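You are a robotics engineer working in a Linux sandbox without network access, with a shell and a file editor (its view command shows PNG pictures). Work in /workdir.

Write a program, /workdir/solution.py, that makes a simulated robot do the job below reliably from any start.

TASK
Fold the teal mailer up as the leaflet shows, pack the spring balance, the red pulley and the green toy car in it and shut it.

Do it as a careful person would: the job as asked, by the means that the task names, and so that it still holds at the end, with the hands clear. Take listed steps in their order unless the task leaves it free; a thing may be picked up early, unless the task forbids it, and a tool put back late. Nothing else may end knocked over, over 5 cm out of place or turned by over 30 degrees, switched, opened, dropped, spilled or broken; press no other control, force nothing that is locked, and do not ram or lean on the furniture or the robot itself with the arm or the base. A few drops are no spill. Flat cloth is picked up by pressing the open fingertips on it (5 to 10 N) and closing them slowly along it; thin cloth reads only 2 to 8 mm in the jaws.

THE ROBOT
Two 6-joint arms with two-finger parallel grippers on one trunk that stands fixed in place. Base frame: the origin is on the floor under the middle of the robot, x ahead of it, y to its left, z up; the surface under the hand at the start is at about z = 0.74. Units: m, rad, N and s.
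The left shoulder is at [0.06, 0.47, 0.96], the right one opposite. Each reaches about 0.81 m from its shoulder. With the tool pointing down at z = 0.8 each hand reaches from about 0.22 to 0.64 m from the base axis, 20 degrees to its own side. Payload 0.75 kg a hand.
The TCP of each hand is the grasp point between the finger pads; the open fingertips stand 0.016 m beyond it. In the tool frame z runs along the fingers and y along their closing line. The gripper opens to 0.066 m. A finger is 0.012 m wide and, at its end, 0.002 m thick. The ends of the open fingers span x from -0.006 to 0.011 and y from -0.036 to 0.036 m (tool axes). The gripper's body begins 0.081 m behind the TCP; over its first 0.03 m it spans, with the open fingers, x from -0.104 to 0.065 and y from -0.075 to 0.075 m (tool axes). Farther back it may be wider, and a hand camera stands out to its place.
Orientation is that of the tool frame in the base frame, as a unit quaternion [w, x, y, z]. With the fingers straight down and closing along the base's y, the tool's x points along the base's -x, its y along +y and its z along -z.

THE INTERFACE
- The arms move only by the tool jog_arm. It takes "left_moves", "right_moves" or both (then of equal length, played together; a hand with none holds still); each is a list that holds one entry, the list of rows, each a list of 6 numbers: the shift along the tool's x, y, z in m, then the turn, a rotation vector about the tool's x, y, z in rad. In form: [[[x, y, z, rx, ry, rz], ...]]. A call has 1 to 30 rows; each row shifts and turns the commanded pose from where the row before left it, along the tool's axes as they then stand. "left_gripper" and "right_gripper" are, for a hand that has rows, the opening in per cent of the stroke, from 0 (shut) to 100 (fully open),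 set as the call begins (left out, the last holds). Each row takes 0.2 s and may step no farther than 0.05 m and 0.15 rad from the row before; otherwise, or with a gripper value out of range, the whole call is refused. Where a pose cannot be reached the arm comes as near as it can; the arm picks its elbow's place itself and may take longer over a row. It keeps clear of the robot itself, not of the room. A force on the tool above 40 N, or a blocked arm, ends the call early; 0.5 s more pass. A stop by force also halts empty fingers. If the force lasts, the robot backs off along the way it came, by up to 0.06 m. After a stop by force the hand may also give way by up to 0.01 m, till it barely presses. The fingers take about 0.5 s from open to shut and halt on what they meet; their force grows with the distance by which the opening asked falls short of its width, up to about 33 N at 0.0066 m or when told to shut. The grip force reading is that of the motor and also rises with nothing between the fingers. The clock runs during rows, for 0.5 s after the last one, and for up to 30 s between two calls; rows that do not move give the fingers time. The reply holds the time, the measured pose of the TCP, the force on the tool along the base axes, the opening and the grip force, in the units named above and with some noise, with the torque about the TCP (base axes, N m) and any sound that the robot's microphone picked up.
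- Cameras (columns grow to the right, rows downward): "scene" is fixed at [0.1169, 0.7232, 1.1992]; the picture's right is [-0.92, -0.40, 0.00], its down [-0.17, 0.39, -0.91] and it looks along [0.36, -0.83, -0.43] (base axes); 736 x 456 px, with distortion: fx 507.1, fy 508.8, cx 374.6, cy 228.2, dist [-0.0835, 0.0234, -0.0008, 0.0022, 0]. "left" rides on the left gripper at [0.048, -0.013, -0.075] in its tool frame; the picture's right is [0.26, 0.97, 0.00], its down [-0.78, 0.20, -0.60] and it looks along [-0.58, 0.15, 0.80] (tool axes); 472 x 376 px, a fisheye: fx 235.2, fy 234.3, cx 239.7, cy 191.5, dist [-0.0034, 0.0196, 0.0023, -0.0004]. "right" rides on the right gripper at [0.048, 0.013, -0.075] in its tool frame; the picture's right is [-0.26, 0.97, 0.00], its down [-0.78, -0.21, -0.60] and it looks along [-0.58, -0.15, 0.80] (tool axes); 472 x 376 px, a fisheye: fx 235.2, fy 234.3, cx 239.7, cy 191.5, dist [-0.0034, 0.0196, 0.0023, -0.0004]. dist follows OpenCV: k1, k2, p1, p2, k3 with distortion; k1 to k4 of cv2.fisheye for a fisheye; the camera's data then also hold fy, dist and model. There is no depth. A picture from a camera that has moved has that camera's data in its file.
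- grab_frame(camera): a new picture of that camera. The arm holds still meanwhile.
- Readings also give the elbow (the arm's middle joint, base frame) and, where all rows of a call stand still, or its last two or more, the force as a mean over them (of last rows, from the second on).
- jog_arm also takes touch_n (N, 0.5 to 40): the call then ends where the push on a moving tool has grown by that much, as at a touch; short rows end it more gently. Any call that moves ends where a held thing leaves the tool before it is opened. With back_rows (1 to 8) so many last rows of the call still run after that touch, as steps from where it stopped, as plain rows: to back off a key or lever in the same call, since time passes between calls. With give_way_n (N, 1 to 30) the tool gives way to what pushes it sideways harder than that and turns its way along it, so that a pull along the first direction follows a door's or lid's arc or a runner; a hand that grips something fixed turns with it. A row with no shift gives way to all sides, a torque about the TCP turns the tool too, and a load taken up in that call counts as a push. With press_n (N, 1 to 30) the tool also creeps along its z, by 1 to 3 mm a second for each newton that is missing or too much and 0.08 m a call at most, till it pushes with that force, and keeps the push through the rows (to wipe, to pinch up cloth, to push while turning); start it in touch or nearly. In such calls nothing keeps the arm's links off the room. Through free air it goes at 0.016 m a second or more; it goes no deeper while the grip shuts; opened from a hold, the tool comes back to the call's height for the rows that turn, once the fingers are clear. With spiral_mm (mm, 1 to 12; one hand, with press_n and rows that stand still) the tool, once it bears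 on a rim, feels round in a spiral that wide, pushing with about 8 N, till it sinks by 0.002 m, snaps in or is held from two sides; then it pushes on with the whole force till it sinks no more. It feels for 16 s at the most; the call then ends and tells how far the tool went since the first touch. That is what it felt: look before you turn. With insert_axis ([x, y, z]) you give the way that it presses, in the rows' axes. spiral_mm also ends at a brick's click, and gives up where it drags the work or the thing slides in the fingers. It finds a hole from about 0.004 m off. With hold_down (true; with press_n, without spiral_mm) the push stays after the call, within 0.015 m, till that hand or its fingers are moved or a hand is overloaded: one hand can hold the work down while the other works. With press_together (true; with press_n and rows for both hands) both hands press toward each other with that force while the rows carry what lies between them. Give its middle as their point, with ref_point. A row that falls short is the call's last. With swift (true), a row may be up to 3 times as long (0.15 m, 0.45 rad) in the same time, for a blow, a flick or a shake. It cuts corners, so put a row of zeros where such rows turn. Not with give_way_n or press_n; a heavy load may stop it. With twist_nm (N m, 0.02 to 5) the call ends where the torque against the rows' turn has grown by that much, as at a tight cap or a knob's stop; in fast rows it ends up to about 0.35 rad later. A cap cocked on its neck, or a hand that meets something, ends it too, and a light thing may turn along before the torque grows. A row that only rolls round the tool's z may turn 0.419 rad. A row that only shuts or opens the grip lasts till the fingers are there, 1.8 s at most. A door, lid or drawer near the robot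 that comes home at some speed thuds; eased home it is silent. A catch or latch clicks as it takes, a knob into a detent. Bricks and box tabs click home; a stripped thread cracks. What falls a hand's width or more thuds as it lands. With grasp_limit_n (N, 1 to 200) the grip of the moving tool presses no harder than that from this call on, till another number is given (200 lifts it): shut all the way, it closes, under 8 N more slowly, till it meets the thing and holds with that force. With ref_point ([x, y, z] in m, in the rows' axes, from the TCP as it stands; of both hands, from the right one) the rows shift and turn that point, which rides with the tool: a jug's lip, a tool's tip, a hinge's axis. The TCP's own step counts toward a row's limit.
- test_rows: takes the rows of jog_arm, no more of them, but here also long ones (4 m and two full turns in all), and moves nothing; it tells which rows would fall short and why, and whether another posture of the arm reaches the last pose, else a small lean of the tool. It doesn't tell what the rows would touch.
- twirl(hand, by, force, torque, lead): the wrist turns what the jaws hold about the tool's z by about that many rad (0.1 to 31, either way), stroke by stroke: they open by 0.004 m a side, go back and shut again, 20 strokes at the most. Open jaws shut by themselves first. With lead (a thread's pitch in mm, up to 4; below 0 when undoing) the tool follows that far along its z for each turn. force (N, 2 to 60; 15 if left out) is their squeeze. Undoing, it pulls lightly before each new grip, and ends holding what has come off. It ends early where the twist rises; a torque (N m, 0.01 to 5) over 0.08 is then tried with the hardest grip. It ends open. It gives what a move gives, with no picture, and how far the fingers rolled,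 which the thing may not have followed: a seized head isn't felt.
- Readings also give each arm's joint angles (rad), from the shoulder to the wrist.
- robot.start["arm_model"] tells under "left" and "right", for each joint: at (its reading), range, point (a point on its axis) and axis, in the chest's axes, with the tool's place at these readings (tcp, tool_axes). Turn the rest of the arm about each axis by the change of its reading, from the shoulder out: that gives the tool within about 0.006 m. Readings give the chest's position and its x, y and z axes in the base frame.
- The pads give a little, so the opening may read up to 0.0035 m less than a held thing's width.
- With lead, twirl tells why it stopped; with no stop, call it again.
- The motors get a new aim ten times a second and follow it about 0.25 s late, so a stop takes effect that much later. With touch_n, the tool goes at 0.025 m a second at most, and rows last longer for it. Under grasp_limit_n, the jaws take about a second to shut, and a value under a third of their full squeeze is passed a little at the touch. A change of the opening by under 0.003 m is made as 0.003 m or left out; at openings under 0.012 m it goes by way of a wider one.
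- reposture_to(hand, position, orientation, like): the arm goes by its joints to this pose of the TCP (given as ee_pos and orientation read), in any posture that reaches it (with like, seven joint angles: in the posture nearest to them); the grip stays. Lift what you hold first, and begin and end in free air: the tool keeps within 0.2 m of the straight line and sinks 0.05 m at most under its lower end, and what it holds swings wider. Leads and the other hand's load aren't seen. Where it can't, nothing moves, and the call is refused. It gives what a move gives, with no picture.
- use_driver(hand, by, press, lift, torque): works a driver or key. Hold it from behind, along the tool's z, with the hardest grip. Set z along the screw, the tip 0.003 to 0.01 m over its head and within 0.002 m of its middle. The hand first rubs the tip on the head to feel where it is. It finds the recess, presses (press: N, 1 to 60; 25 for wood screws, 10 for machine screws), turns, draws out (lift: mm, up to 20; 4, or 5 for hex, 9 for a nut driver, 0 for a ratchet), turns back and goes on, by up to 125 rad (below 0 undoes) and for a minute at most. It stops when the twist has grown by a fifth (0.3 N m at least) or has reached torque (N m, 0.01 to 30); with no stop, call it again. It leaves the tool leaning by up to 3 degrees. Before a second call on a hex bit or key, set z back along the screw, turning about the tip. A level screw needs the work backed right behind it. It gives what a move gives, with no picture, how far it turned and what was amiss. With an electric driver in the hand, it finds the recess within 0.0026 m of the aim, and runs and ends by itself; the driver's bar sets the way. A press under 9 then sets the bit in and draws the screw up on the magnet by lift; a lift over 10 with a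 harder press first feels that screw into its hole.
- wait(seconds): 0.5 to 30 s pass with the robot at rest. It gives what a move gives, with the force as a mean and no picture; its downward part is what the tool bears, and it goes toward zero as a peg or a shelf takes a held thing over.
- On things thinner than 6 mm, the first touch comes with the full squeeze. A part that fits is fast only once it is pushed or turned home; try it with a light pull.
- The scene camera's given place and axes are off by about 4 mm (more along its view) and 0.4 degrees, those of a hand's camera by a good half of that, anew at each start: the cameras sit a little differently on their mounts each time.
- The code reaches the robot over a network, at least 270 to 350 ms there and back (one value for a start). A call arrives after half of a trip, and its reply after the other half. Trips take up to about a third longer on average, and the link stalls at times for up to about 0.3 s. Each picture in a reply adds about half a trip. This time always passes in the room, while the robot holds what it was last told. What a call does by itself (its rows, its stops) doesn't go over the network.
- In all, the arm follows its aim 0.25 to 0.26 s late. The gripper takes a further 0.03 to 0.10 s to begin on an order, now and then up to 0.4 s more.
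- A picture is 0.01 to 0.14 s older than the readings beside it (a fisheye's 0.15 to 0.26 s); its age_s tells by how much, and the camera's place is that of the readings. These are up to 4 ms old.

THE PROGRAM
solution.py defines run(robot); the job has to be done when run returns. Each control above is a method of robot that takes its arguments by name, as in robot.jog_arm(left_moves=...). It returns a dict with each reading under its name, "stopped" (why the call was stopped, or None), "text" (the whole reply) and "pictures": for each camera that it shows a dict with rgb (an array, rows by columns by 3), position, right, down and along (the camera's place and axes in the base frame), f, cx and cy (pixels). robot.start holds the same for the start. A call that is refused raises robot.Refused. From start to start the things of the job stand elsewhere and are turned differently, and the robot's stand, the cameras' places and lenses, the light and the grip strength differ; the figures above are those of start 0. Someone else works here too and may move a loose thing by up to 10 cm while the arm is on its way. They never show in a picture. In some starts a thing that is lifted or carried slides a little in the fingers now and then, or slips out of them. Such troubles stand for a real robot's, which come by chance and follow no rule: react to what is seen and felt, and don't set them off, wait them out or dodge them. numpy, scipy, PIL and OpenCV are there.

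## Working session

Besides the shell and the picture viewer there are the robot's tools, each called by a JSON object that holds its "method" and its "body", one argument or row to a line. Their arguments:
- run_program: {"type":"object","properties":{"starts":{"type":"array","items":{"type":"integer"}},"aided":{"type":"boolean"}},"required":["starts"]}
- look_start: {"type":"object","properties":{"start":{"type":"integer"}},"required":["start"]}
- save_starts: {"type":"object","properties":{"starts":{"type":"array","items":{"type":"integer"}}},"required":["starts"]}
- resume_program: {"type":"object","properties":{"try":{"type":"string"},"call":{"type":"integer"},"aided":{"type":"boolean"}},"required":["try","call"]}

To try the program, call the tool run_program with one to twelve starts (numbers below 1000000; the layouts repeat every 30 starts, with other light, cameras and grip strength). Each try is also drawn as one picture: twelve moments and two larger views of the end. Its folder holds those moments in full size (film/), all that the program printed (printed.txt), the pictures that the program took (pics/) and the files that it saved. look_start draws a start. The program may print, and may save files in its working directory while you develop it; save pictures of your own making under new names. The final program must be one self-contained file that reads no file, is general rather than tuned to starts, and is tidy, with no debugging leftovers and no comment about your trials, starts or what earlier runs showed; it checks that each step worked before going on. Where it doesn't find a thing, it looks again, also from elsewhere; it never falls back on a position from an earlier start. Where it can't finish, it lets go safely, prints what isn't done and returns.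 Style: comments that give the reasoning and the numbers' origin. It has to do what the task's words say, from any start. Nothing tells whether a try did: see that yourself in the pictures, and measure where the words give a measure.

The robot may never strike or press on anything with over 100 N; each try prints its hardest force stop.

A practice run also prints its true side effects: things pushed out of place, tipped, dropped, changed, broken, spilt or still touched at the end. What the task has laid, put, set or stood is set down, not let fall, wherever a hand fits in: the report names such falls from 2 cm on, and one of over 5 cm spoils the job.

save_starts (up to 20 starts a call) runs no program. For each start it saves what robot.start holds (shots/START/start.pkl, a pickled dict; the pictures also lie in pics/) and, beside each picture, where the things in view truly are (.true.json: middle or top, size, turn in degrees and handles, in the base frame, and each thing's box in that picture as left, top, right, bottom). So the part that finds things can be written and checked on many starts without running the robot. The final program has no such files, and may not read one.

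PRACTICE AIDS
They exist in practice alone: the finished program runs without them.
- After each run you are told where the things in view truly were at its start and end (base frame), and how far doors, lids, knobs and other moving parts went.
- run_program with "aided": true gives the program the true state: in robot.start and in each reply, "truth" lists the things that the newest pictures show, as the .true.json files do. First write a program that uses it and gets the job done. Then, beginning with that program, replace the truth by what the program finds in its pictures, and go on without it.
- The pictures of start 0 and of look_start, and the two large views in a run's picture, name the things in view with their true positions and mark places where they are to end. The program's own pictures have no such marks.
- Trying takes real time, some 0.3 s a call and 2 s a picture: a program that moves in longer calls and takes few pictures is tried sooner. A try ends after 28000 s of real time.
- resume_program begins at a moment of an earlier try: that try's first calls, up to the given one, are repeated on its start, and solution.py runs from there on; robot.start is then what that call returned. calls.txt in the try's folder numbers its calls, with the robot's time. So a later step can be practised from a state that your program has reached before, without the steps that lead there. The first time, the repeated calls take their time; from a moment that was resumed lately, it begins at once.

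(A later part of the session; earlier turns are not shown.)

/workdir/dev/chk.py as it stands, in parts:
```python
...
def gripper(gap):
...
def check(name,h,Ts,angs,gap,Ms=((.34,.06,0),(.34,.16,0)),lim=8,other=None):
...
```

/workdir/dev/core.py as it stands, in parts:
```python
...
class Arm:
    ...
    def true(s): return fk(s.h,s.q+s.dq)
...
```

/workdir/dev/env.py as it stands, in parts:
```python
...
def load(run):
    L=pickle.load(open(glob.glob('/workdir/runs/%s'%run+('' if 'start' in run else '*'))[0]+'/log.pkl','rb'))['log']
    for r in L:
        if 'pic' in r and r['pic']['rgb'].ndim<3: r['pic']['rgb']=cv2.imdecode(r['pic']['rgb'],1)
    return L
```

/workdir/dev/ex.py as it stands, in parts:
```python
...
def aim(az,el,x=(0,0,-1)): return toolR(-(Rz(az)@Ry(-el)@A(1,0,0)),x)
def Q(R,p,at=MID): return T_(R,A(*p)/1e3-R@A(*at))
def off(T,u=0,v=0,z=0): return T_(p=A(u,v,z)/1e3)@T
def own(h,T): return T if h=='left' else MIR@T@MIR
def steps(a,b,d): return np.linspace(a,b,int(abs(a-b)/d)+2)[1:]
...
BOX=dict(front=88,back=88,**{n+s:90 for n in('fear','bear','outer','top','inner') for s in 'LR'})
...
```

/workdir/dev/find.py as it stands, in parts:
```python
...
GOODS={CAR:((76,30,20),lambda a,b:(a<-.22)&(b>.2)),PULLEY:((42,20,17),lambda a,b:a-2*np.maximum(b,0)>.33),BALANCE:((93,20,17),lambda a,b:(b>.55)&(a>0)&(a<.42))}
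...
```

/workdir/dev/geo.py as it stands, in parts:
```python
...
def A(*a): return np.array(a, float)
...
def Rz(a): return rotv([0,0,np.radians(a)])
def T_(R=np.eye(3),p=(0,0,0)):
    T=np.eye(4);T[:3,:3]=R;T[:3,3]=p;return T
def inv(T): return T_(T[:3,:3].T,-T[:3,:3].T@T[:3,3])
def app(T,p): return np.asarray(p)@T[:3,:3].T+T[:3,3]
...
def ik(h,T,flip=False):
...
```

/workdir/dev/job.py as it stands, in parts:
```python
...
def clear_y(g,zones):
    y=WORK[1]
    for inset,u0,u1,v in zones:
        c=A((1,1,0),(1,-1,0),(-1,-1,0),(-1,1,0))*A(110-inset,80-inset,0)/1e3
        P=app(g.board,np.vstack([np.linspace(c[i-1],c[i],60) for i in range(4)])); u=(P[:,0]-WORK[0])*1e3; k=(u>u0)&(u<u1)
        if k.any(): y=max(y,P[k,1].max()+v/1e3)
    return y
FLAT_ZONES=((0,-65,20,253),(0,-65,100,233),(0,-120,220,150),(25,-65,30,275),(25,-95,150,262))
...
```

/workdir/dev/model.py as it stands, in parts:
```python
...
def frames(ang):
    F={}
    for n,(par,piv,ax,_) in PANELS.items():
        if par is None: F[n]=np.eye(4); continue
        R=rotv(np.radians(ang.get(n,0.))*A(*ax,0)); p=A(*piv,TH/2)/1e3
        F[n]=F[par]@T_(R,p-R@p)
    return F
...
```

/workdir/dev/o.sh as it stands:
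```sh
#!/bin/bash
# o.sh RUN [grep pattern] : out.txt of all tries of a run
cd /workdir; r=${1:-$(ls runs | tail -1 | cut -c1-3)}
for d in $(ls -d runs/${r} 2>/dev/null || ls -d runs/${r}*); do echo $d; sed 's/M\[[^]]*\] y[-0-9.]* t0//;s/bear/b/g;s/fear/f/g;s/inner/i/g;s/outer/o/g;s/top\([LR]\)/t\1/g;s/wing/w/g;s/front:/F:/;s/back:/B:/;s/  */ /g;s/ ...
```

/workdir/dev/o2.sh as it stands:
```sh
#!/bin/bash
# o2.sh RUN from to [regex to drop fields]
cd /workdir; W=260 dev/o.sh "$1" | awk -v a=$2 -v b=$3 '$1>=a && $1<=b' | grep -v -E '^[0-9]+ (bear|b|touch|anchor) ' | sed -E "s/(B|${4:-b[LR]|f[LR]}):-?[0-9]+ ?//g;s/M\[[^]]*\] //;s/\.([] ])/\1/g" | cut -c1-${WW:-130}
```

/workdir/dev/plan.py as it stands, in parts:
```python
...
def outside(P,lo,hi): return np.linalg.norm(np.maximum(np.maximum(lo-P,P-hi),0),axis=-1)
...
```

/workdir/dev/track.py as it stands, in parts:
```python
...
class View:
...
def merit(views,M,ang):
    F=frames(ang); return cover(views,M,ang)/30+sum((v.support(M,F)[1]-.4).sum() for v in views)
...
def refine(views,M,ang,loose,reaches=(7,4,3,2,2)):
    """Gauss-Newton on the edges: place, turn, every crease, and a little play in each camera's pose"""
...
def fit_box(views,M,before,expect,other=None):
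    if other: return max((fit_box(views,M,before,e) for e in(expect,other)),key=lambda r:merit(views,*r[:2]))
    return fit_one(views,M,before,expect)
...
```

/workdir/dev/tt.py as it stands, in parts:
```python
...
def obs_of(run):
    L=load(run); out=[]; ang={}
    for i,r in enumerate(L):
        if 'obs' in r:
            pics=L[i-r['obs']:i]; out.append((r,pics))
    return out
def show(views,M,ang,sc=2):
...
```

```bash
cd /workdir && W=200 dev/o.sh 063_start17 | tail -36 | sed -E 's/(F|B|[bfoti][LR]):-?[0-9]+ ?//g'; W=200 dev/o.sh 063 'OBS (lean|swing|shut|packed)' | sed -E 's/(F|B|[bfoti][LR]):-?[0-9]+\/-?[0-9]+ ?//g' | paste - - - - - | cut -c1-330
```

```text
828 open r at[-12.7 0.5 7.9] e[-1.7 0.5 -3.1] F[0 2 0] g28.7/0 lid:-30 wR:92
835 GOOD spring balance [-9. -0. 3.] err [-3. -1.] 0 0
841 GOOD green toy car [17. -37. 3.] err [-5. -7.] -1 0
847 GOOD green toy car [15. -38. 3.] err [-4. -9.] -2 0
853 GOOD green toy car [19. -38. 3.] err [-3. -6.] 0 0
858 OBS packed 1018/1098 moved 0 0 0.0
858 == state goods
867 touch right 3.0 -1.8 10
868 b r at[-2.8 -79.2 61.9] e[-0. 0.4 -0.3] F[0 1 14] g0.0/23 lid:-30 tuck:43 wL:91 wR:92
870 OBS held 619/661 moved 2 0 1.0
873 lid0 l at[66.1 -19.3 152.9] e[1.6 0.7 3.4] F[6 -5 1] g0.0/24 lid:-4 tuck:54 wL:91 wR:92
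874 lid30 l at[15.7 -20.6 140.6] e[1. -0.6 1.2] F[5 -4 0] g0.0/24 lid:25 tuck:54 wL:91 wR:92
875 lid50 l at[-7.9 -19.5 123. ] e[2. 0.5 1.7] F[6 -5 1] g0.0/24 lid:45 tuck:54 wL:91 wR:92
876 back l at[63.9 -17.3 149.6] e[-0.6 2.7 0.1] F[-4 4 -1] g0.0/23 lid:13 tuck:54 wL:91 wR:92
877 off l at[79.3 1.1 211.4] e[-0.2 1.1 1.9] F[0 0 -3] g0.0/23 lid:13 tuck:54 wL:91 wR:92
881 OBS sw 509/570 moved 1 -1 -0.4 ERR 2.1 -1.9 0.5 /91 lid:3/13 tuck:62/54
886 fork75 l at[40.4 -3.4 171.5] e[0.5 1.6 -1.9] F[1 -1 2] g39.8/0 lid:13 tuck:54 wL:91 wR:92
887 fork95 l at[37.6 -5.4 163.6] e[-1.1 -0.4 0.5] F[0 -1 7] g39.8/0 lid:19 tuck:55 wL:91 wR:92
888 fork107 l at[36.1 -5.4 162.5] e[-1.8 -0.4 5.6] F[-2 2 16] g35.5/2 lid:24 tuck:55 wL:91 wR:92
889 fork117 l at[36.9 -5.8 163.4] e[-0.1 -0.8 11.5] F[-2 5 19] g29.2/2 lid:23 tuck:55 wL:91 wR:92
890 in12 l at[20.1 -5.8 158.6] e[-1.7 -0.8 12.3] F[0 2 10] g29.1/2 lid:31 tuck:55 wL:91 wR:92
891 in22 l at[1.9 -7.1 143. ] e[-6.3 -2.1 4.9] F[1 -4 4] g28.7/1 lid:44 tuck:55 wL:91 wR:92
892 in32 l at[-9.6 -6.5 130.5] e[-6. -1.5 2.9] F[-1 -1 5] g29.1/2 lid:55 tuck:55 wL:91 wR:92
893 in42 l at[-19. -6.8 114.3] e[-5.9 -1.8 -1.1] F[0 -2 2] g32.1/1 lid:66 tuck:55 wL:91 wR:92
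894 in52 l at[-21.9 -6.6 101.6] e[-1.9 -1.6 -0.2] F[0 -1 4] g34.8/0 lid:72 tuck:55 wL:91 wR:92
895 in58 l at[-24.6 -6.1 93.6] e[-1.8 -1.1 0.4] F[0 -2 4] g34.8/0 lid:77 tuck:55 wL:91 wR:92
896 in64 l at[-26.9 -6. 84.5] e[-2.4 -1. 0.1] F[0 -2 3] g37.7/0 lid:83 tuck:55 wL:91 wR:92
897 in70 l at[-27.3 -6.5 79.7] e[-2.2 -1.5 4.2] F[-3 3 10] g37.6/0 lid:86 tuck:40 wL:91 wR:92
898 open l at[-42.3 0.5 78.1] e[-0.7 0.5 -1.2] F[-3 5 1] g55.4/0 lid:76 tuck:49 wL:91 wR:92
905 lid78 l at[-43.9 -0.1 76.6] e[0.2 -0.1 -0.4] F[-3 4 2] g55.6/0 lid:80 tuck:52 wL:91 wR:92
906 lid84 l at[-44.1 0.1 73.9] e[1.1 0.1 0.5] F[-3 3 2] g55.6/0 lid:85 tuck:52 wL:91 wR:92
907 lid90 l at[-43.8 -0.2 73.8] e[1.6 -0.2 6. ] F[-4 7 10] g55.1/0 lid:86 tuck:45 wL:91 wR:92
912 pressed l at[-43. -1.9 75. ] e[2.4 -1.9 7.2] F[-2 4 -1] g55.4/0 lid:86 tuck:42 wL:91 wR:92
918 OBS shut 689/726 moved 4 4 -2.8 lid:53/54 tuck:46/43
Error work:884 < shut:1007 < stages:1071 < main:1086 < run:1043 <run_path>.Stuck: shut
918 == state end
runs/063_start1	605 OBS lean 1008/1033 moved 0 2 -0.4 lid:-30/-30 tuck:44/42	712 OBS packed 1017/1044 moved 0 -0 0.0	771 OBS shut 792/813 moved -0 2 -0.2 lid:91/91 tuck:100/88	runs/063_start10
587 OBS lean 1086/1100 moved -1 3 -0.3 lid:-31/-29 tuck:44/41 	693 OBS packed 1067/1091 moved -0 -0 -0.0 	752 OBS shut 790/800 moved -1 3 -0.5 lid:92/92 tuck:87/88 	runs/063_start11	587 OBS lean 1015/1056 moved -1 2 -0.3 lid:-32/-30 tuck:45/42
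697 OBS packed 1023/1061 moved 0 -0 -0.0	757 OBS shut 776/786 moved -3 5 0.3 lid:92/91 tuck:96/88	runs/063_start12	592 OBS lean 1124/1154 moved -0 3 -0.2 lid:-31/-29 tuck:45/42	724 OBS packed 1108/1145 moved 0 -0 0.0
781 OBS shut 834/840 moved -2 5 0.3 lid:92/91 tuck:90/88	runs/063_start15	664 OBS lean 1092/1104 moved -1 2 -0.2 lid:-33/-31 tuck:45/42	766 OBS packed 1104/1113 moved -0 -0 0.0	825 OBS shut 792/797 moved -2 5 0.2 lid:91/91 tuck:90/88
runs/063_start16	609 OBS lean 1108/1117 moved -0 2 -0.2 lid:-31/-30 tuck:44/42	710 OBS packed 1126/1137 moved -0 0 -0.0	768 OBS shut 835/843 moved -3 2 -0.3 lid:92/91 tuck:84/88	runs/063_start17
741 OBS lean 1023/1100 moved -0 2 -0.3 lid:-31/-30 tuck:44/43	858 OBS packed 1018/1098 moved 0 0 0.0	918 OBS shut 689/726 moved 4 4 -2.8 lid:53/54 tuck:46/43	runs/063_start18	runs/063_start19
650 OBS lean 1149/1179 moved -0 3 -0.3 lid:-32/-31 tuck:45/43	760 OBS packed 1146/1177 moved 0 -0 0.0	818 OBS shut 821/833 moved -2 3 0.4 lid:91/91 tuck:102/88	runs/063_start20	643 OBS lean 1120/1150 moved -1 2 -0.1 lid:-31/-30 tuck:43/41
747 OBS packed 1109/1153 moved 0 -0 -0.0	807 OBS shut 779/787 moved 1 3 -0.2 lid:92/92 tuck:107/88	runs/063_start3	577 OBS lean 1112/1126 moved 0 2 -0.2 lid:-31/-30 tuck:43/41	686 OBS packed 1090/1101 moved -0 -1 -0.0
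745 OBS shut 829/837 moved -2 4 0.2 lid:91/92 tuck:85/88	runs/063_start6	643 OBS lean 1032/1071 moved 0 3 -0.1 lid:-30/-30 tuck:43/42	766 OBS packed 1019/1055 moved 0 -1 -0.0	865 OBS shut 617/634 moved 3 3 -2.1 lid:54/54 tuck:45/45
```

```bash
cd /workdir && cat dev/chk.py | head -60; cat > /tmp/v.py <<'E'
import sys; sys.argv=['x']; __name__='m'
exec(open('/workdir/dev/tt.py').read())
O=obs_of('063_start17'); r,pics=[o for o in O if o[0]['tag']=='swing'][0]
views=[View(p['pic'],p['T']) for p in pics]
M,ang,good,n=fit_box(views,r['M0'],r['ang0'],r['expect']); print(ang['lid'],ang['tuck'],good,n,merit(views,M,ang))
a2=dict(r['ang0'],lid=13,tuck=54); M2,a2=refine(views,r['M0'],a2,['lid','tuck']); print(a2['lid'],a2['tuck'],merit(views,M2,a2))
cv2.imwrite('/workdir/dev/z.png',np.vstack([show(views,M,ang)[:,:1200],show(views,M2,a2)[:,:1200]]))
E
python3 /tmp/v.py
```

```text
exec(open('/workdir/dev/env.py').read())
from scipy.spatial import cKDTree
def hexa(c0,c1,step=3.):
    """surface points between two quads"""
    c0,c1=np.array(c0,float),np.array(c1,float); out=[]
    n=int(np.linalg.norm(c1-c0,axis=1).max()/step)+2
    for k,t in enumerate(np.linspace(0,1,n)):
        q=c0*(1-t)+c1*t
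        for i in range(4):
            m=int(np.linalg.norm(q[i]-q[i-1])/step)+2; out.append(np.linspace(q[i-1],q[i],m))
        if k in(0,n-1):
            m=int(np.linalg.norm(q[1]-q[0])/step)+2; mm=int(np.linalg.norm(q[3]-q[0])/step)+2
            for s in np.linspace(0,1,m): out.append(np.linspace(q[0]*(1-s)+q[1]*s,q[3]*(1-s)+q[2]*s,mm))
    return np.vstack(out)
def quad(x0,x1,y0,y1,d): return [(x0,y0,16-d),(x1,y0,16-d),(x1,y1,16-d),(x0,y1,16-d)]
def gripper(gap):
    G={}
    for s,n in((1,'+'),(-1,'-')):
        q=lambda x0,x1,y0,y1,d:quad(x0,x1,s*(y0+gap/2),s*(y1+gap/2),d)
        G['tip'+n]=hexa(q(-3,8,0,2,0),q(-7,12,1,7,12),2)
        G['fing'+n]=np.vstack([hexa(q(-7,12,1,7,12),q(-24,27,5,25,60)),hexa(q(-24,27,5,25,60),q(-24,24,6,26,75)),hexa(q(-20,20,6,26,75),q(-20,20,6,26,92))])
    G['rail']=hexa(quad(-22,22,-76,76,92),quad(-22,22,-76,76,122),4)
    G['fish']=hexa(quad(22,65,-25,25,91),quad(22,65,-25,25,111),4)
    G['cam']=np.vstack([hexa([(-100,-22,-96),(-60,-22,-114),(-60,22,-114),(-100,22,-96)],[(-114,-22,-130),(-72,-22,-146),(-72,22,-146),(-114,22,-130)],4),hexa(quad(-70,-20,-15,15,135),quad(-70,-20,-15,15,155),4)])
    G['wrist']=hexa(quad(-36,30,-22,22,100),quad(-35,35,-35,35,235),5)
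    return {k:v/1e3 for k,v in G.items()}
def poly_dist(poly,q):
    a=np.asarray(poly,float); b=np.roll(a,-1,0); e=b-a; w=q[:,None]-a; t=np.clip((w*e).sum(2)/((e*e).sum(1)+1e-9),0,1)
    d=np.linalg.norm(w-t[...,None]*e,axis=2).min(1); return np.where(inside(poly,q),0,d)
def check(name,h,Ts,angs,gap,Ms=((.34,.06,0),(.34,.16,0)),lim=8,other=None):
    G=gripper(gap); res={}
    if isinstance(angs,dict): angs=[angs]*len(Ts)
    def add(k,d,i):
        if d<lim and(k not in res or d<res[k][0]): res[k]=(d,i)
    if other is not None: O=cKDTree(np.vstack([app(other[0],p) for p in gripper(other[1]).values()]))
    for i,(T,ang) in enumerate(zip(Ts,angs)):
        F=frames(ang)
        for gn,p in G.items():
            W=app(T,p); add((gn,'table'),W[:,2].min()*1e3,i)
            if other is not None: add((gn,'other'),O.query(W)[0].min()*1e3-10,i)
            B=app(T_(Rz(Ms[0][2]),(Ms[0][0],Ms[0][1],.74)),W); add((gn,'shelf'),np.maximum(B[:,0]-.175,B[:,2]-.835).min()*1e3,i)
            for n in PANELS:
                q=app(inv(F[n]),W)*1e3; dz=np.maximum(abs(q[:,2]-1.5)-1.5,0); k=dz<lim
                if k.any(): add((gn,n),np.hypot(poly_dist(PANELS[n][3],q[k,:2]),dz[k]).min(),i)
    res={k:v for k,v in res.items() if v[0]<14}
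    out=name+': '+' '.join('%s/%s %.0f@%d'%(*k,*v) for k,v in res.items())
    for m in Ms:
        qs=[ik(h,T_(Rz(m[2]),(m[0],m[1],.74))@T) for T in Ts]
        if any(q is None for q in qs): out+='\n   y%.2f unreachable'%m[1]; continue
        qs=np.array(qs); mg=np.minimum(qs-QLO,QHI-qs).min(0)
        out+='\n   y%.2f elbow %.2f..%.2f q3 %.1f..%.1f q4 %.2f..%.2f roll %.1f..%.1f%s'%(m[1],qs[:,2].min(),qs[:,2].max(),qs[:,3].min(),qs[:,3].max(),qs[:,4].min(),qs[:,4].max(),qs[:,5].min(),qs[:,5].max(),' LIMIT' if mg.min()<.08 else '')
    print(out)
3.3671830052830085 61.79022727047482 523 577 1573.2500858441783
11.38851628628522 57.47994136528943 1573.0123578748855
```

View /workdir/dev/z.png

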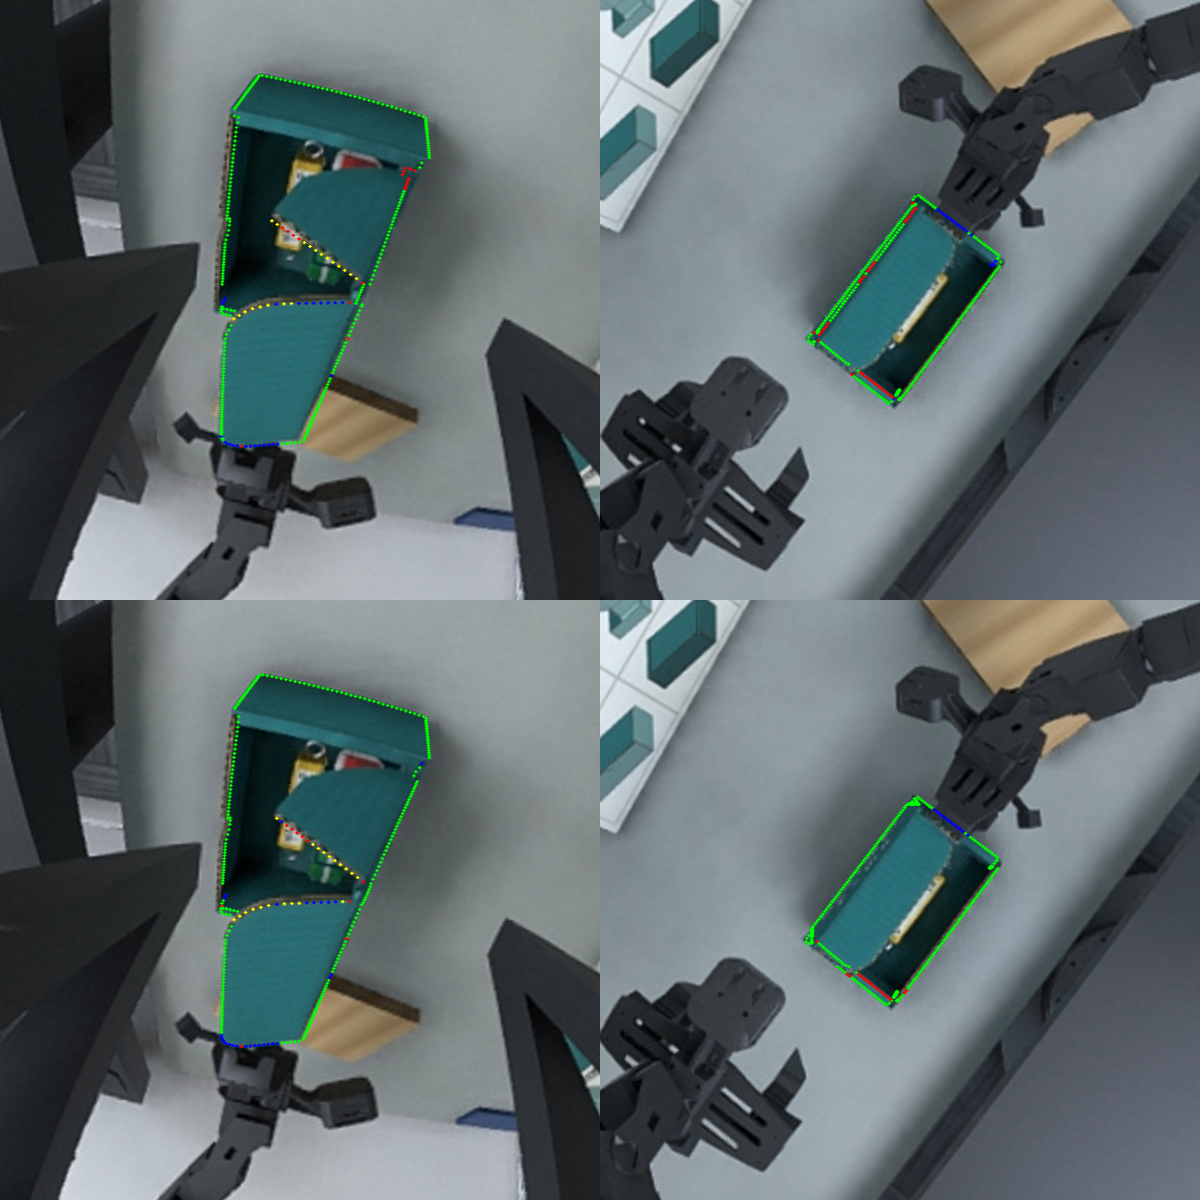

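```bash
cd /workdir && cat > /tmp/v.py <<'E'
import sys; sys.argv=['x']; __name__='m'
exec(open('/workdir/dev/chk.py').read())
for s in (1,3,6,10,11,12,15,16,17,19,20):
    L=load('063_start%d'%s); O=[r for r in L if 'obs' in r]
    out=[]
    for r,nx in zip(O,O[1:]+[None]):
        if r['tag'] in('tuck','lean','packed','swing') and nx: out.append('%s B%.0f/%.0f F%.0f/%.0f'%(r['tag'],nx['ang0']['back'],r['angt'].get('back',0),nx['ang0']['front'],r['angt'].get('front',0))+(' L%.0f/%.0f t%.0f/%.0f'%(nx['ang0']['lid'],r['angt'].get('lid',0),nx['ang0']['tuck'],r['angt'].get('tuck',0)) if r['tag']=='swing' else ''))
    print(s,*out,sep=' | ')
    r=[r for r in L if r.get('tag')=='lid0'][0]; a=r['arms']['right']; o=[o for o in O if o['n']<r['n']][-1]
    for M in (o['Mt'],):
        T=inv(M)@a['true']; check('  rail','right',[T]*8,[dict(BOX,lid=l,tuck=54,wingL=92,wingR=92) for l in range(-5,35,5)],0,Ms=((.345,.07,0),),lim=12)
E
python3 /tmp/v.py | grep -v '^ *y0' | sed -E 's/(tip|fing)[+-]\/[a-zA-Z]+ -?[0-9]+@[0-9] ?//g'
```

```text
1 | tuck B88/89 F91/89 | lean B89/89 F91/0 | packed B89/0 F91/0 | swing B91/91 F91/90 L12/14 t58/55
  rail: rail/tuck 4@3 
3 | tuck B89/89 F90/89 | lean B90/0 F90/0 | packed B90/0 F90/0 | swing B92/91 F89/90 L12/14 t53/54
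  rail: rail/tuck 5@3 
6 | tuck B90/89 F90/89 | lean B89/0 F91/0 | packed B89/0 F91/0 | swing B91/91 F91/90 L3/4 t34/30
  rail: rail/tuck 3@3 
10 | tuck B89/89 F90/89 | lean B90/0 F90/0 | packed B90/0 F90/0 | swing B92/91 F90/90 L11/14 t56/54
  rail: rail/tuck 6@3 
11 | tuck B89/89 F90/89 | lean B90/89 F90/0 | packed B90/0 F90/0 | swing B92/91 F90/90 L14/15 t47/55
  rail: rail/tuck 2@3 
12 | tuck B88/89 F90/89 | lean B90/89 F90/0 | packed B90/89 F91/0 | swing B92/91 F90/90 L12/14 t55/55
  rail: rail/tuck 4@3 
15 | tuck B90/89 F90/89 | lean B90/0 F90/0 | packed B90/0 F90/0 | swing B92/91 F89/90 L12/14 t55/55
  rail: rail/tuck 3@3 
16 | tuck B89/89 F89/89 | lean B90/89 F90/0 | packed B90/0 F90/0 | swing B92/91 F89/90 L12/12 t53/54
  rail: rail/tuck 6@3 
17 | tuck B89/89 F90/89 | lean B90/89 F91/0 | packed B90/89 F91/0 | swing B97/91 F90/90 L3/13 t62/54
  rail: rail/tuck 4@3 
19 | tuck B88/89 F90/90 | lean B89/89 F91/0 | packed B90/89 F91/0 | swing B92/91 F90/90 L12/13 t60/56
  rail: rail/tuck 5@3 
20 | tuck B90/89 F90/89 | lean B89/89 F91/0 | packed B89/89 F91/0 | swing B92/91 F91/90 L12/14 t58/54
  rail: rail/tuck 5@3 
```

```bash
cd /workdir && WW=150 dev/o2.sh 063_start18 235 340 'f[LR]|bL' | cut -c1-150; ls runs/063_start18; tail -12 runs/063_start18/printed.txt | cut -c1-200
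```

```text
235 ear90 l at[-21.3 94.1 24.8] e[-0.9 2.1 -1.4] F[-2 1 3] g0.0/19 F:93
236 ear140 l at[-26.7 63.5 16.1] e[0.3 1.6 -1.3] F[-3 0 3] g0.0/19 F:77
237 ear150 l at[-29.7 58.1 16.9] e[1.7 0.8 -0 ] F[4 0 -4] g0.0/19 F:77
239 dwelt l at[-30.7 57.9 16.6] e[0.7 0.6 -0.3] F[-2 1 2] g0.0/20 F:77
241 earback l at[-24.2 162.6 77.2] e[-0.4 1.5 -1.6] F[0 0 -4] g0.0/20 F:77
245 OBS fL 735/783 moved 0 -1 0.1 F:78/77 /86
249 ear90 l at[21 93.8 24.3] e[0.6 1.8 -1.8] F[4 2 -5] g0.0/18 F:77
250 ear140 l at[26.9 62.5 16.3] e[-0.2 0.6 -1.1] F[1 2 1] g0.0/18 F:77
251 ear150 l at[31.9 57.3 16.6] e[0.5 -0.1 -0.4] F[2 1 -3] g0.0/19 F:77
253 dwelt l at[31.2 57.1 15.9] e[-0.2 -0.2 -1 ] F[-4 1 3] g0.0/19 F:77
255 earback l at[22.4 161.6 77 ] e[-1.3 0.5 -1.8] F[-1 -1 -4] g0.0/19 F:77
266 OBS bL 1197/1218 moved 0 -0 -0.0 /-99 /86
277 OBS held 633/650 moved 1 0 -0.1
282 ear90 r at[39.4 -97.9 30.2] e[19 -5.9 4 ] F[0 -8 6] g0.0/18 bR:64 F:77
283 ear140 r at[82.6 -81.1 31.5] e[55.5 -19.2 14.1] F[1 -17 12] g0.0/18 bR:30 F:77
284 ear150 r at[91.9 -80 29.8] e[60.4 -22.7 12.8] F[1 -17 11] g0.0/18 bR:30 F:77
286 dwelt r at[87.1 -77.5 31 ] e[55.7 -20.2 14 ] F[6 -8 11] g0.0/18 bR:30 F:77 lid:2 wR:4
288 earback r at[23.7 -160.8 76.4] e[0 0.3 -2.5] F[4 4 -3] g0.0/18 bR:42 F:77
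292 OBS bR 661/695 moved 3 7 5.4 /82 bR:64/42
294 ! right hand out of reach, approached as far as the arm can: row 2 (row 2: joint 2 at its end (1 is at the shoulder); short by 0.018 m and 0.0 rad
294 setback bR out of reach
296 retreat r at[95.3 -164.5 77.2] e[-0.7 -2.8 -10.9] F[9 7 -3] g0.0/19 bR:42 F:77
307 OBS bR 1261/1277 moved 1 -1 0.1 /-99 bR:44/42
319 OBS held 654/690 moved -0 0 -0.1
321 ! right hand out of reach, approached as far as the arm can: row 2 (row 2: joint 2 at its end (1 is at the shoulder); short by 0.016 m and 0.0 rad
321 setback bR out of reach
323 retreat r at[94.9 -162.5 77.4] e[-1.3 -0.7 -11.8] F[10 8 -3] g0.0/19 bR:42 F:77
334 OBS bR 1273/1287 moved 0 -1 0.2 /-99 bR:43/42
334 == state end
calls.txt
film
film.png
log.pkl
out.txt
pics
printed.txt
solution.py
Error work:884 < ears:897 < stages:1071 < main:1086 < run:1043 <run_path>.Stuck: bearR
```

```bash
cd /workdir && cat > /tmp/v.py <<'E'
import sys; sys.argv=['x']; __name__='m'
exec(open('/workdir/dev/chk.py').read())
class G: pass
for s in range(30):
    f=glob.glob('/workdir/shots/%d/pics/*.true.json'%s); T={}
    for x in f:
        d=json.load(open(x)); d=d if isinstance(d,list) else [v for v in d.values() if isinstance(v,list)][0]
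        for t in d: T[t['name']]=t
    b=[t for n,t in T.items() if 'board' in n or 'tray' in n]
    if s==18: print([ (n,t.get('centre',t.get('top')),t.get('yaw'),t.get('size')) for n,t in T.items() if 'teal' not in n])
    if not b: print(s,'?'); continue
    b=b[0]; g=G(); c=b.get('centre',b.get('top')); yaw=b['yaw']+(90 if b['size'][0]<b['size'][1] else 0); g.board=T_(Rz(yaw),(*c[:2],.762))
    out=[]
    for x in(.325,.345,.37,.40):
        WORK=(x,.07); out.append(round(clear_y(g,FLAT_ZONES)*1e3))
    WORK=(.345,.07)
    if max(out)>140: print(s,c[:2],round(yaw),out,[round(clear_y(g,[z])*1e3) for z in FLAT_ZONES])
E
python3 /tmp/v.py
```

```text
3 ?
4 ?
5 ?
6 ?
10 ?
11 ?
12 ?
14 [0.461, -0.215] 66 [147, 151, 151, 151] [70, 151, 70, 70, 147]
15 ?
[('spring balance', [0.391, -0.142, 0.77], -35.0, [0.119, 0.02, 0.017]), ('red pulley', [0.429, -0.083, 0.77], -35.0, [0.051, 0.034, 0.017]), ('green toy car', [0.349, -0.198, 0.774], -35.0, [0.076, 0.03, 0.016]), ('green car rear left wheel', [0.336, -0.177, 0.768], None, None), ('goods board', [0.388, -0.14, 0.754], -35.0, [0.16, 0.22, 0.029]), ('green car front left wheel', [0.374, -0.203, 0.768], None, None)]
18 [0.388, -0.14] 55 [229, 229, 249, 249] [218, 229, 146, 210, 223]
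22 ?
24 ?
29 [0.399, -0.226] 49 [143, 143, 143, 163] [109, 143, 70, 104, 136]
```

View /workdir/runs/063_start18/film.png

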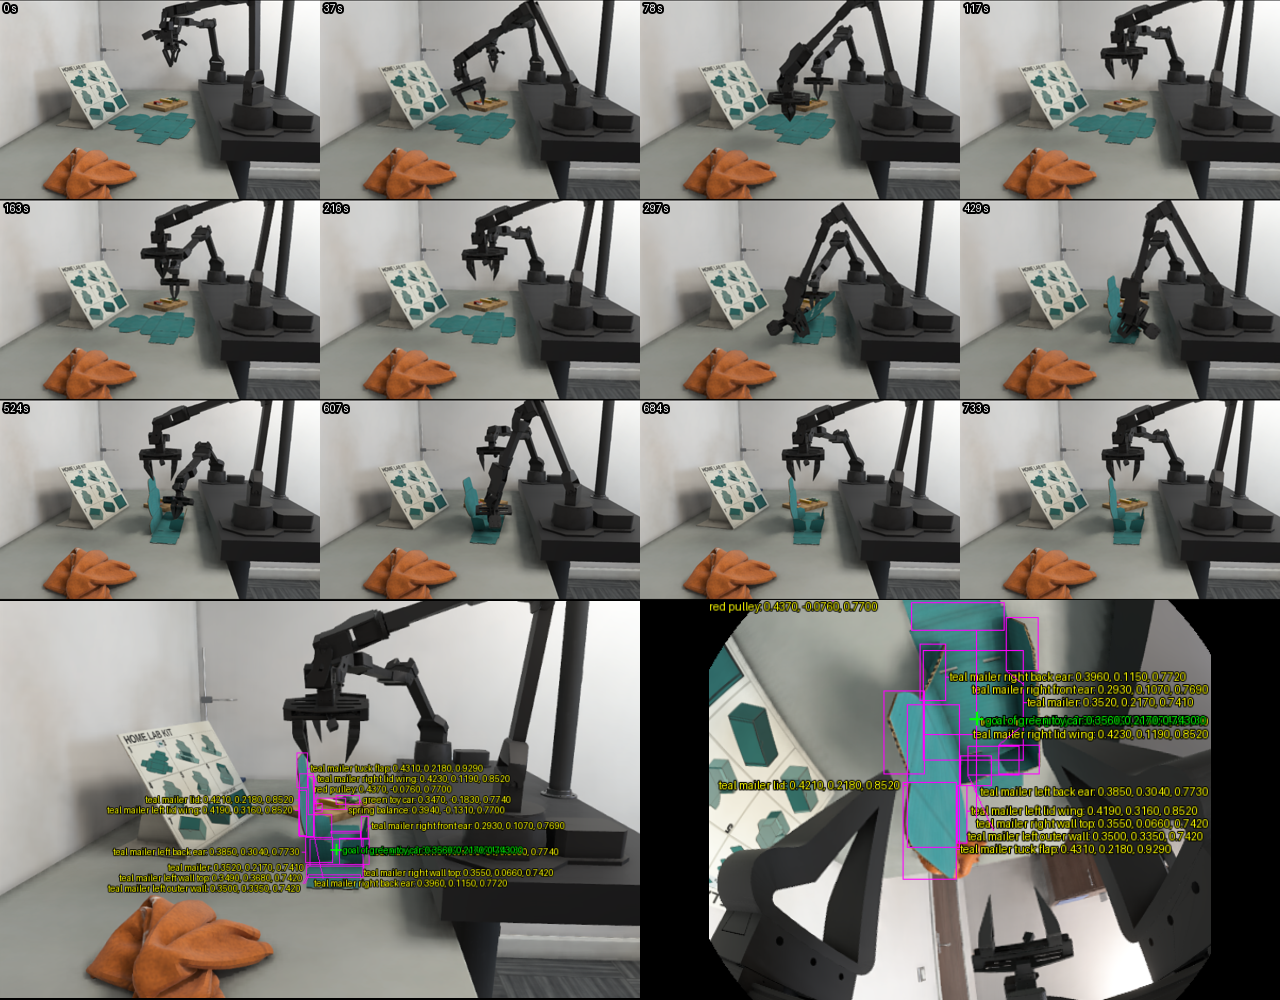

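```bash
cd /workdir && cat > /tmp/v.py <<'E'
import sys; sys.argv=['x']; __name__='m'
exec(open('/workdir/dev/chk.py').read())
B=T_(Rz(55),(.388,-.14,.74))
def ear_push(w,a,th=80,d=36,r=24,gap=7,el=37,roll=-90,azs=(75,90,105)):
    wall='back' if w>0 else 'front'; n='bearL' if w>0 else 'fearL'
    p=app(frames({wall:th,n:a})[n],A(w*(54+r),85+d,1.5-gap)/1e3)*1e3
    az=np.interp(a,(0,90,170),azs); up=np.interp(a,(-20,45),(6,0))
    return Q(aim(az,el+up)@Rz(roll),p)
for el,roll,azs in((37,-90,(75,90,105)),(44,-90,(75,90,108)),(48,-90,(75,92,110)),(40,-60,(75,90,108)),(42,-120,(75,92,110)),(42,-135,(80,95,110))):
    As=[-20]+list(steps(-10,150,12)); Ts=[ear_push(1,a,84,r=np.interp(a,(20,70,130),(33,25,13)),el=el,roll=roll,azs=azs) for a in As]; Ts[0]=off(Ts[0],11)
    Ts=[own('right',T) for T in Ts]; angs=[dict(front=77,back=82,bearR=a+(14 if a<0 else 0),bearL=86,fearL=86) for a in As]
    check('el%d roll%d'%(el,roll),'right',Ts,angs,0,Ms=((.345,.21,-3),(.345,.07,0)),lim=10)
    M=T_(Rz(-3),(.345,.21,.74)); P=np.vstack([app(inv(B)@M@T,np.vstack(list(gripper(0).values()))) for T in Ts])
    print('   board %.0f goods %.0f'%(outside(P,A(-.11,-.08,0),A(.11,.08,.028)).min()*1e3,outside(P,A(-.09,-.06,0),A(.09,.06,.045)).min()*1e3),'q1',max(ik('right',M@T)[1] for T in Ts).round(3))
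E
python3 /tmp/v.py | sed -E 's/tip[+-]\/bearR -?[0-9]+@[0-9]+ ?//g'
```

```text
el37 roll-90: fing+/bearR 0@1 fing-/bearR 0@1 rail/innerR 9@14
   y0.21 elbow 0.87..1.33 q3 0.9..1.5 q4 0.24..0.88 roll -0.3..0.1
   y0.07 elbow 1.41..1.82 q3 1.1..2.1 q4 0.49..0.91 roll -0.9..-0.4
   board 0 goods 0 q1 1.11
el44 roll-90: rail/wingR 5@0 fing+/bearR 0@1 fing-/bearR 0@1
   y0.21 elbow 0.77..1.26 q3 0.6..1.1 q4 0.29..0.94 roll 0.0..0.8
   y0.07 elbow 1.38..1.78 q3 0.9..1.8 q4 0.34..0.88 roll -0.6..-0.2
   board 9 goods 3 q1 1.13
el48 roll-90: rail/wingR 2@0 fing+/bearR 0@1 fing-/bearR 0@1
   y0.21 elbow 0.68..1.22 q3 0.3..0.9 q4 0.37..0.99 roll 0.2..1.1 LIMIT
   y0.07 elbow 1.36..1.76 q3 0.8..1.5 q4 0.27..0.88 roll -0.4..-0.1
   board 17 goods 9 q1 1.155
el40 roll-60: rail/wingR 10@0 fing+/bearR 0@1 fing-/bearR 1@1 cam/wingR 0@14
   y0.21 elbow 0.83..1.30 q3 0.8..1.3 q4 0.21..0.90 roll -0.7..-0.1
   y0.07 elbow 1.40..1.80 q3 1.0..2.0 q4 0.40..0.89 roll -1.3..-0.8
   board 2 goods 1 q1 1.115
el42 roll-120: fing+/bearR 0@1 fing-/bearR 0@1 rail/wingR 0@8
   y0.21 elbow 0.81..1.31 q3 0.7..1.2 q4 0.21..0.91 roll 0.5..1.2
   y0.07 elbow 1.39..1.81 q3 1.0..2.0 q4 0.35..0.89 roll -0.2..0.2
   board 9 goods 0 q1 1.119
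el42 roll-135: fing-/bearR 0@1 fing+/bearR 0@1 rail/wingR 0@10 rail/fearR 5@14
   y0.21 elbow 0.92..1.34 q3 0.7..1.2 q4 0.20..0.80 roll 0.7..1.5
   y0.07 elbow 1.46..1.84 q3 1.0..2.0 q4 0.34..0.80 roll 0.0..0.5
   board 0 goods 0 q1 1.067
```

```bash
cd /workdir && cat > /tmp/v.py <<'E'
import sys,glob,pickle,numpy as np
for d in sorted(glob.glob('/workdir/runs/05[89]*')+glob.glob('/workdir/runs/06[03]*')):
    try: L=pickle.load(open(d+'/log.pkl','rb'))['log']
    except Exception: continue
    last={}; out=[]; tag=''
    for r in L:
        if r.get('tag','_')[:1]!='_': tag=r['tag']
        for t in r.get('truth') or []:
            n=t['name']
            if n in('teal mailer','spring balance','red pulley','green toy car','goods board') and 'centre' in t:
                c=np.array(t['centre'])
                if n in last and np.linalg.norm(c-last[n][0])>.015 and abs(c[2]-last[n][0][2])<.004 and (n!='teal mailer' or tag not in('drag','haul','straighten')) and (n=='teal mailer' or c[2]<.79): out.append('%s %d-%d %s %.0f'%(n.split()[-1],last[n][1],r['n'],tag,np.linalg.norm(c-last[n][0])*1e3))
                last[n]=(c,r['n'])
    print(d[-11:],out)
E
python3 /tmp/v.py | cut -c1-200; head -30 runs/063_start3/calls.txt | cut -c1-140; head -c 1500 runs/063_start3/printed.txt
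```

```text
/058_start0 []
058_start14 []
058_start18 []
/058_start2 []
058_start21 []
/058_start7 []
059_start14 ['mailer 193-194 ear90 29', 'mailer 208-209 ear90 18', 'mailer 209-210 ear140 22']
059_start18 []
059_start26 []
/059_start5 []
/059_start7 ['mailer 630-632 ell 16']
/059_start9 []
060_start14 []
060_start18 []
060_start21 []
060_start26 ['mailer 562-563 off 46']
/060_start5 []
/060_start7 []
/060_start8 []
/060_start9 []
/063_start1 []
063_start10 ['balance 593-594 goods 30', 'car 734-735 open 20']
063_start11 []
063_start12 []
063_start15 []
063_start16 []
063_start17 ['mailer 324-325 under 20', 'car 900-901 open 15']
063_start18 []
063_start19 []
063_start20 []
/063_start3 ['car 630-631 over 27']
/063_start6 ['car 694-695 over 30', 'car 802-803 pinch 28']
1 3.1 s reposture_to
2 4.6 s reposture_to
3 6.7 s jog_arm
4 7.0 s grab_frame
5 9.2 s jog_arm
6 9.6 s grab_frame
7 12.0 s jog_arm
8 12.3 s grab_frame
9 15.0 s jog_arm
10 16.8 s jog_arm
11 17.2 s grab_frame
12 19.5 s jog_arm
13 19.9 s grab_frame
14 22.4 s jog_arm
15 22.7 s grab_frame
16 25.4 s jog_arm
17 29.1 s jog_arm
18 29.4 s grab_frame
19 31.3 s jog_arm
20 33.5 s jog_arm
21 33.9 s grab_frame
22 36.9 s jog_arm
23 37.3 s grab_frame
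24 40.4 s jog_arm
25 40.8 s grab_frame
26 43.8 s jog_arm
27 44.2 s grab_frame
28 47.3 s jog_arm
29 47.6 s grab_frame
30 50.6 s jog_arm
```

```bash
cd /workdir && cat > /tmp/v.py <<'E'
import sys,glob,pickle,numpy as np
for s,name,a,b in((10,'spring balance',585,600),(3,'green toy car',605,636),(6,'green toy car',690,698),(17,'teal mailer',318,330)):
    L=pickle.load(open('/workdir/runs/063_start%d/log.pkl'%s,'rb'))['log']; prev=None
    for r in L:
        if a<=r['n']<=b:
            for t in r.get('truth') or []:
                if t['name']==name and (t['centre'],t['yaw'])!=prev: prev=(t['centre'],t['yaw']); print(s,r['n'],r.get('tag'),t['centre'],t['yaw'],t.get('tilt'))
E
python3 /tmp/v.py | cut -c1-200; WW=150 dev/o2.sh 063_start17 310 365 'f[LR]|b[LR]|F' | head -32
```

```text
10 585 _ [0.443, -0.359, 0.77] -109.0 0
10 594 _ [0.472, -0.368, 0.77] -109.0 0
3 605 goods [0.368, 0.036, 0.755] -95.0 0
3 628 _ [0.369, 0.036, 0.755] -96.0 1
3 629 _ [0.37, 0.04, 0.755] -97.0 0
3 630 _ [0.371, 0.042, 0.754] -98.0 1
3 631 _ [0.366, 0.015, 0.755] -98.0 0
6 690 _ [0.378, 0.066, 0.755] 88.0 0
6 694 _ [0.379, 0.066, 0.755] 87.0 0
6 695 _ [0.376, 0.036, 0.755] 85.0 0
6 696 _ [0.376, 0.035, 0.755] 86.0 0
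17 318 _ [0.354, 0.117, 0.741] -94.0 0
17 325 under [0.362, 0.135, 0.741] -92.0 0
17 326 raise [0.362, 0.136, 0.741] -91.0 0
310 side r at[-20.2 -212.9 0.6] e[-0.2 -1.9 0.4] F[-4 -16 4] g66.0/1 
311 up r at[-20 -212.8 6.3] e[-0 0.2 0 ] F[3 -4 -4] g66.0/0 
312 arc r at[-27.1 -190.7 41.2] e[-7.1 9.3 3.4] F[-2 -5 2] g65.8/0 
314 dwelt r at[-27.4 -193.6 38.3] e[-7.4 6.4 0.5] F[2 1 1] g65.8/0 
316 off r at[-16.6 -228.9 34.6] e[3.4 -2.3 3 ] F[3 4 -2] g65.8/0 
319 OBS lift iR 634/699 moved 0 0 0.0 iR:13/-99
324 down r at[-8.7 -195 19.1] e[0.3 -1.7 0.3] F[-1 -2 2] g55.8/0 
325 under r at[8.6 -171.1 18.7] e[17.6 -20.5 -7.3] F[-4 -22 9] g57.5/5 
326 raise r at[-11.2 -140.2 57.5] e[-2.2 -1.3 -0.1] F[0 1 -3] g55.8/0 
327 raise r at[-7.4 -117.6 84.5] e[1.6 -1.2 0.2] F[0 0 -3] g55.8/0 
328 raise r at[-7.4 -91 95 ] e[1.6 -0.1 -1.5] F[-3 -4 1] g55.8/0 
329 raise r at[-8.6 -62.8 99.2] e[0.4 -0.3 -0.1] F[-3 -5 2] g55.8/0 
330 top r at[-7.9 -56.4 96.7] e[1.1 -1.4 -0.5] F[-3 -6 1] g55.8/0 
331 top r at[-8.4 -49.1 91 ] e[0.6 -0.6 -0.8] F[-3 -6 1] g55.8/0 
332 top r at[-7.3 -44.7 83.8] e[1.7 -0.9 -0.8] F[-3 -6 1] g55.8/0 
333 top r at[-8.1 -42.2 77 ] e[0.9 -0.5 0.5] F[-3 -5 1] g55.8/0 
334 top r at[-7.3 -42.2 70.9] e[1.7 -0.6 1 ] F[-2 -6 1] g55.8/0 
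336 dwelt r at[-9.9 -42.7 68.2] e[-0.9 -1 -1.7] F[1 1 4] g55.8/0 
337 back r at[-10.5 -111.9 76.6] e[-1.5 -0.3 -0.3] F[3 5 -2] g55.8/0 
338 off r at[-9 -136.5 76.5] e[0 0.1 -0.4] F[4 5 -2] g55.8/0 
341 OBS raise oR 706/773 moved 7 19 2.9 /75 oR:-1/-0 tR:-8/-99 iR:9/-99
363 drag l at[-18 159.5 3.6] e[1.5 -1.2 0.4] F[4 0 1] g0.0/26 r at[-14.1 -199 2.3] e[-1.1 -2.5 0.4] F[2 3 0] g0.0/26 
```

```bash
cd /workdir && WW=150 dev/o2.sh 063_start3 590 686 'f[LR]|b[LR]|F|[otiw][LR]|lid|tuck' | cut -c1-100; WW=150 dev/o2.sh 063_start12 600 724 'f[LR]|b[LR]|F|[otiw][LR]|lid|tuck' | grep -E 'GOOD|setb|down|slid' | cut -c1-100
```

```text
590 lifted r at[5.5 -355 97.2] e[-0.3 -1.6 -0.8] F[0 0 -3] g28.9/31 
592 over r at[-7.1 -25.5 89.1] e[0.4 -0.5 -1.8] F[-3 -7 1] g28.9/31 
594 slid -3.5
599 down r at[20.6 -23.5 16.5] e[0.7 1.5 0.8] F[-2 -6 1] g28.9/31 
600 open r at[20.5 -24.9 15.6] e[0.6 0.1 -0.2] F[-3 -5 1] g38.8/0 
607 GOOD green toy car [22 -19 3] err [0 0] -1 0
611 GOOD red pulley [109 -450 22] err [1 2] 0 0
616 hover [3.5 0.5 -0 ]
617 at r at[97.8 -462.6 28.6] e[0.3 -0.2 0.6] F[2 0 2] g39.5/0 
618 grip r at[98.5 -463.4 28 ] e[1 -0.9 0 ] F[0 0 5] g23.2/31 
620 lifted r at[96.2 -462.6 97 ] e[-1.6 0.3 -1 ] F[1 0 -4] g23.2/31 
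623 over r at[-3.6 20.8 87.6] e[-0.2 -2.2 -1.6] F[-2 -7 0] g23.2/31 
627 slid -9.0
632 down r at[23.9 13.6 13.3] e[-0.1 -0.4 -0.7] F[-3 -5 2] g23.2/31 
633 open r at[24.5 13.4 13.3] e[0.6 -0.6 -0.8] F[-3 -5 1] g33.1/0 
640 GOOD red pulley [25 31 3] err [2 1] 0 0
645 GOOD spring balance [59 -400 22] err [-4 2] 0 0
650 hover [3 0.5 0 ]
651 at r at[58.7 -401.4 28 ] e[0.1 -1.3 0 ] F[1 1 2] g39.9/0 
652 grip r at[60.1 -400.3 27.6] e[1.4 -0.2 -0.4] F[-3 0 1] g19.0/31 
654 lifted r at[61.9 -398.7 99.6] e[2.9 1.7 1.6] F[0 -1 -4] g19.0/31 
656 over r at[-12.5 -0.5 90.7] e[-1.5 -0.5 -0.3] F[-4 -8 0] g19.0/31 
660 slid -10.5
665 down r at[-10.4 -10.8 8.9] e[0.6 -0.3 -2.1] F[-1 -1 1] g19.0/31 
666 open r at[-11.5 -12 10.5] e[-0.5 -1.5 -0.5] F[3 8 -4] g28.9/0 
673 GOOD spring balance [-9 -9 3] err [-3 2] 0 0
679 GOOD green toy car [20 -35 3] err [-5 -1] 5 0
686 OBS packed 1090/1101 moved -0 -1 -0.0
686 == state goods
610 slid -5.0
615 down r at[19.3 -24.4 15.2] e[-0.6 0.6 -0.5] F[-2 -8 2] g28.6/31 
623 GOOD green toy car [22 -21 3] err [-0 -1] 0 0
628 GOOD red pulley [154 -418 22] err [2 0] -1 0
643 slid -8.0
648 down r at[24.6 15.9 14.4] e[0.7 0.9 0.4] F[-4 -5 2] g23.3/31 
656 GOOD red pulley [28 33 3] err [1 1] 2 0
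661 GOOD spring balance [89 -391 22] err [-3 1] 0 0
676 slid -5.9
681 down r at[-10.7 1.8 14 ] e[0.3 1.8 3 ] F[-3 -7 1] g18.9/31 
689 GOOD spring balance [-9 1 3] err [-4 -1] 1 0
695 GOOD green toy car [17 -38 3] err [-1 -2] 2 0
695 setback green toy car no grasp
701 GOOD green toy car [17 -37 3] err [-2 -3] 3 0
707 GOOD green toy car [18 -38 3] err [-1 -1] 5 0
707 setback green toy car no grasp
713 GOOD green toy car [16 -36 3] err [-3 -4] 0 0
719 GOOD green toy car [19 -37 3] err [-3 -1] 7 0
```

```bash
cd /workdir && cat > /tmp/v.py <<'E'
import sys; sys.argv=['x']; __name__='m'
exec(open('/workdir/dev/env.py').read())
ims=[]
for s in (1,3,6,10,11,12,15,16,17,19,20):
    L=load('063_start%d'%s); out=[]
    for i,r in enumerate(L):
        if r.get('tag')=='over' and 'pic' in r:
            name=list(GOODS)[len(out)%3]; t=[t for t in r['truth'] if t['name']==name]
            if s==3: ims.append(r['pic']['rgb'][...,::-1])
            n=[x for x in L[:i] if 'arms' in x][-1]; Tt=n['arms']['right']['true']
            if not t: out.append('?'); continue
            o=[x for x in L[:i] if x.get('Mt') is not None][-1]; 
            T={t['name']:t for t in o['truth']}; 
            out.append(np.round(app(inv(Tt),A(*t[0]['centre']))*1e3))
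    print(s,*out,[l.split()[-1] for l in open('/workdir/runs/063_start%d/out.txt'%s) if ' slid' in l])
cv2.imwrite('/workdir/dev/z.png',np.hstack(ims))
E
python3 /tmp/v.py
```

```text
1 [-3. 12.  7.] [-24.  13.  20.] [-4. 11. 11.] ['-2.0', '-3.6', '-12.4']
3 [11.  6.  6.] [-10.   4.  12.] [11.  6.  7.] ['-3.5', '-9.0', '-10.5']
6 [5. 2. 6.] [19. -2. 23.] [ 4.  1. 10.] ['-3.0', '-3.0', '-8.5']
10 [ 1. -1. 10.] [-20.  -0.  15.] [ 7. -1. 10.] ['-3.5', '0.0', '-6.0']
11 [ 2.  0. 11.] [-16.   0.  21.] [ 2. -1. 13.] ['-1.5', '-4.5', '-9.5']
12 [2. 1. 8.] [-15.   3.  18.] [ 7.  2. 11.] ['-5.0', '-8.0', '-5.9']
15 [ 2.  1. 12.] [23. -0. 23.] [-3. -0. 14.] ['2.0', '-1.0', '-5.8']
16 [ 2. -0. 11.] [-15.  -0.  20.] [ 7.  1. 15.] ['-3.5', '-2.9', '-3.0']
17 [ 5. -1. 11.] [-14.  -1.  19.] [ 8. -1. 12.] ['-3.5', '-7.8', '-5.0']
19 [ 0. -2.  9.] [-18.  -1.  21.] [ 3. -2. 13.] ['-4.0', '-6.0', '-6.5']
20 [2. 7. 7.] [-21.   7.  16.] [-4.  7. 13.] ['2.5', '-8.4', '-7.1']
```

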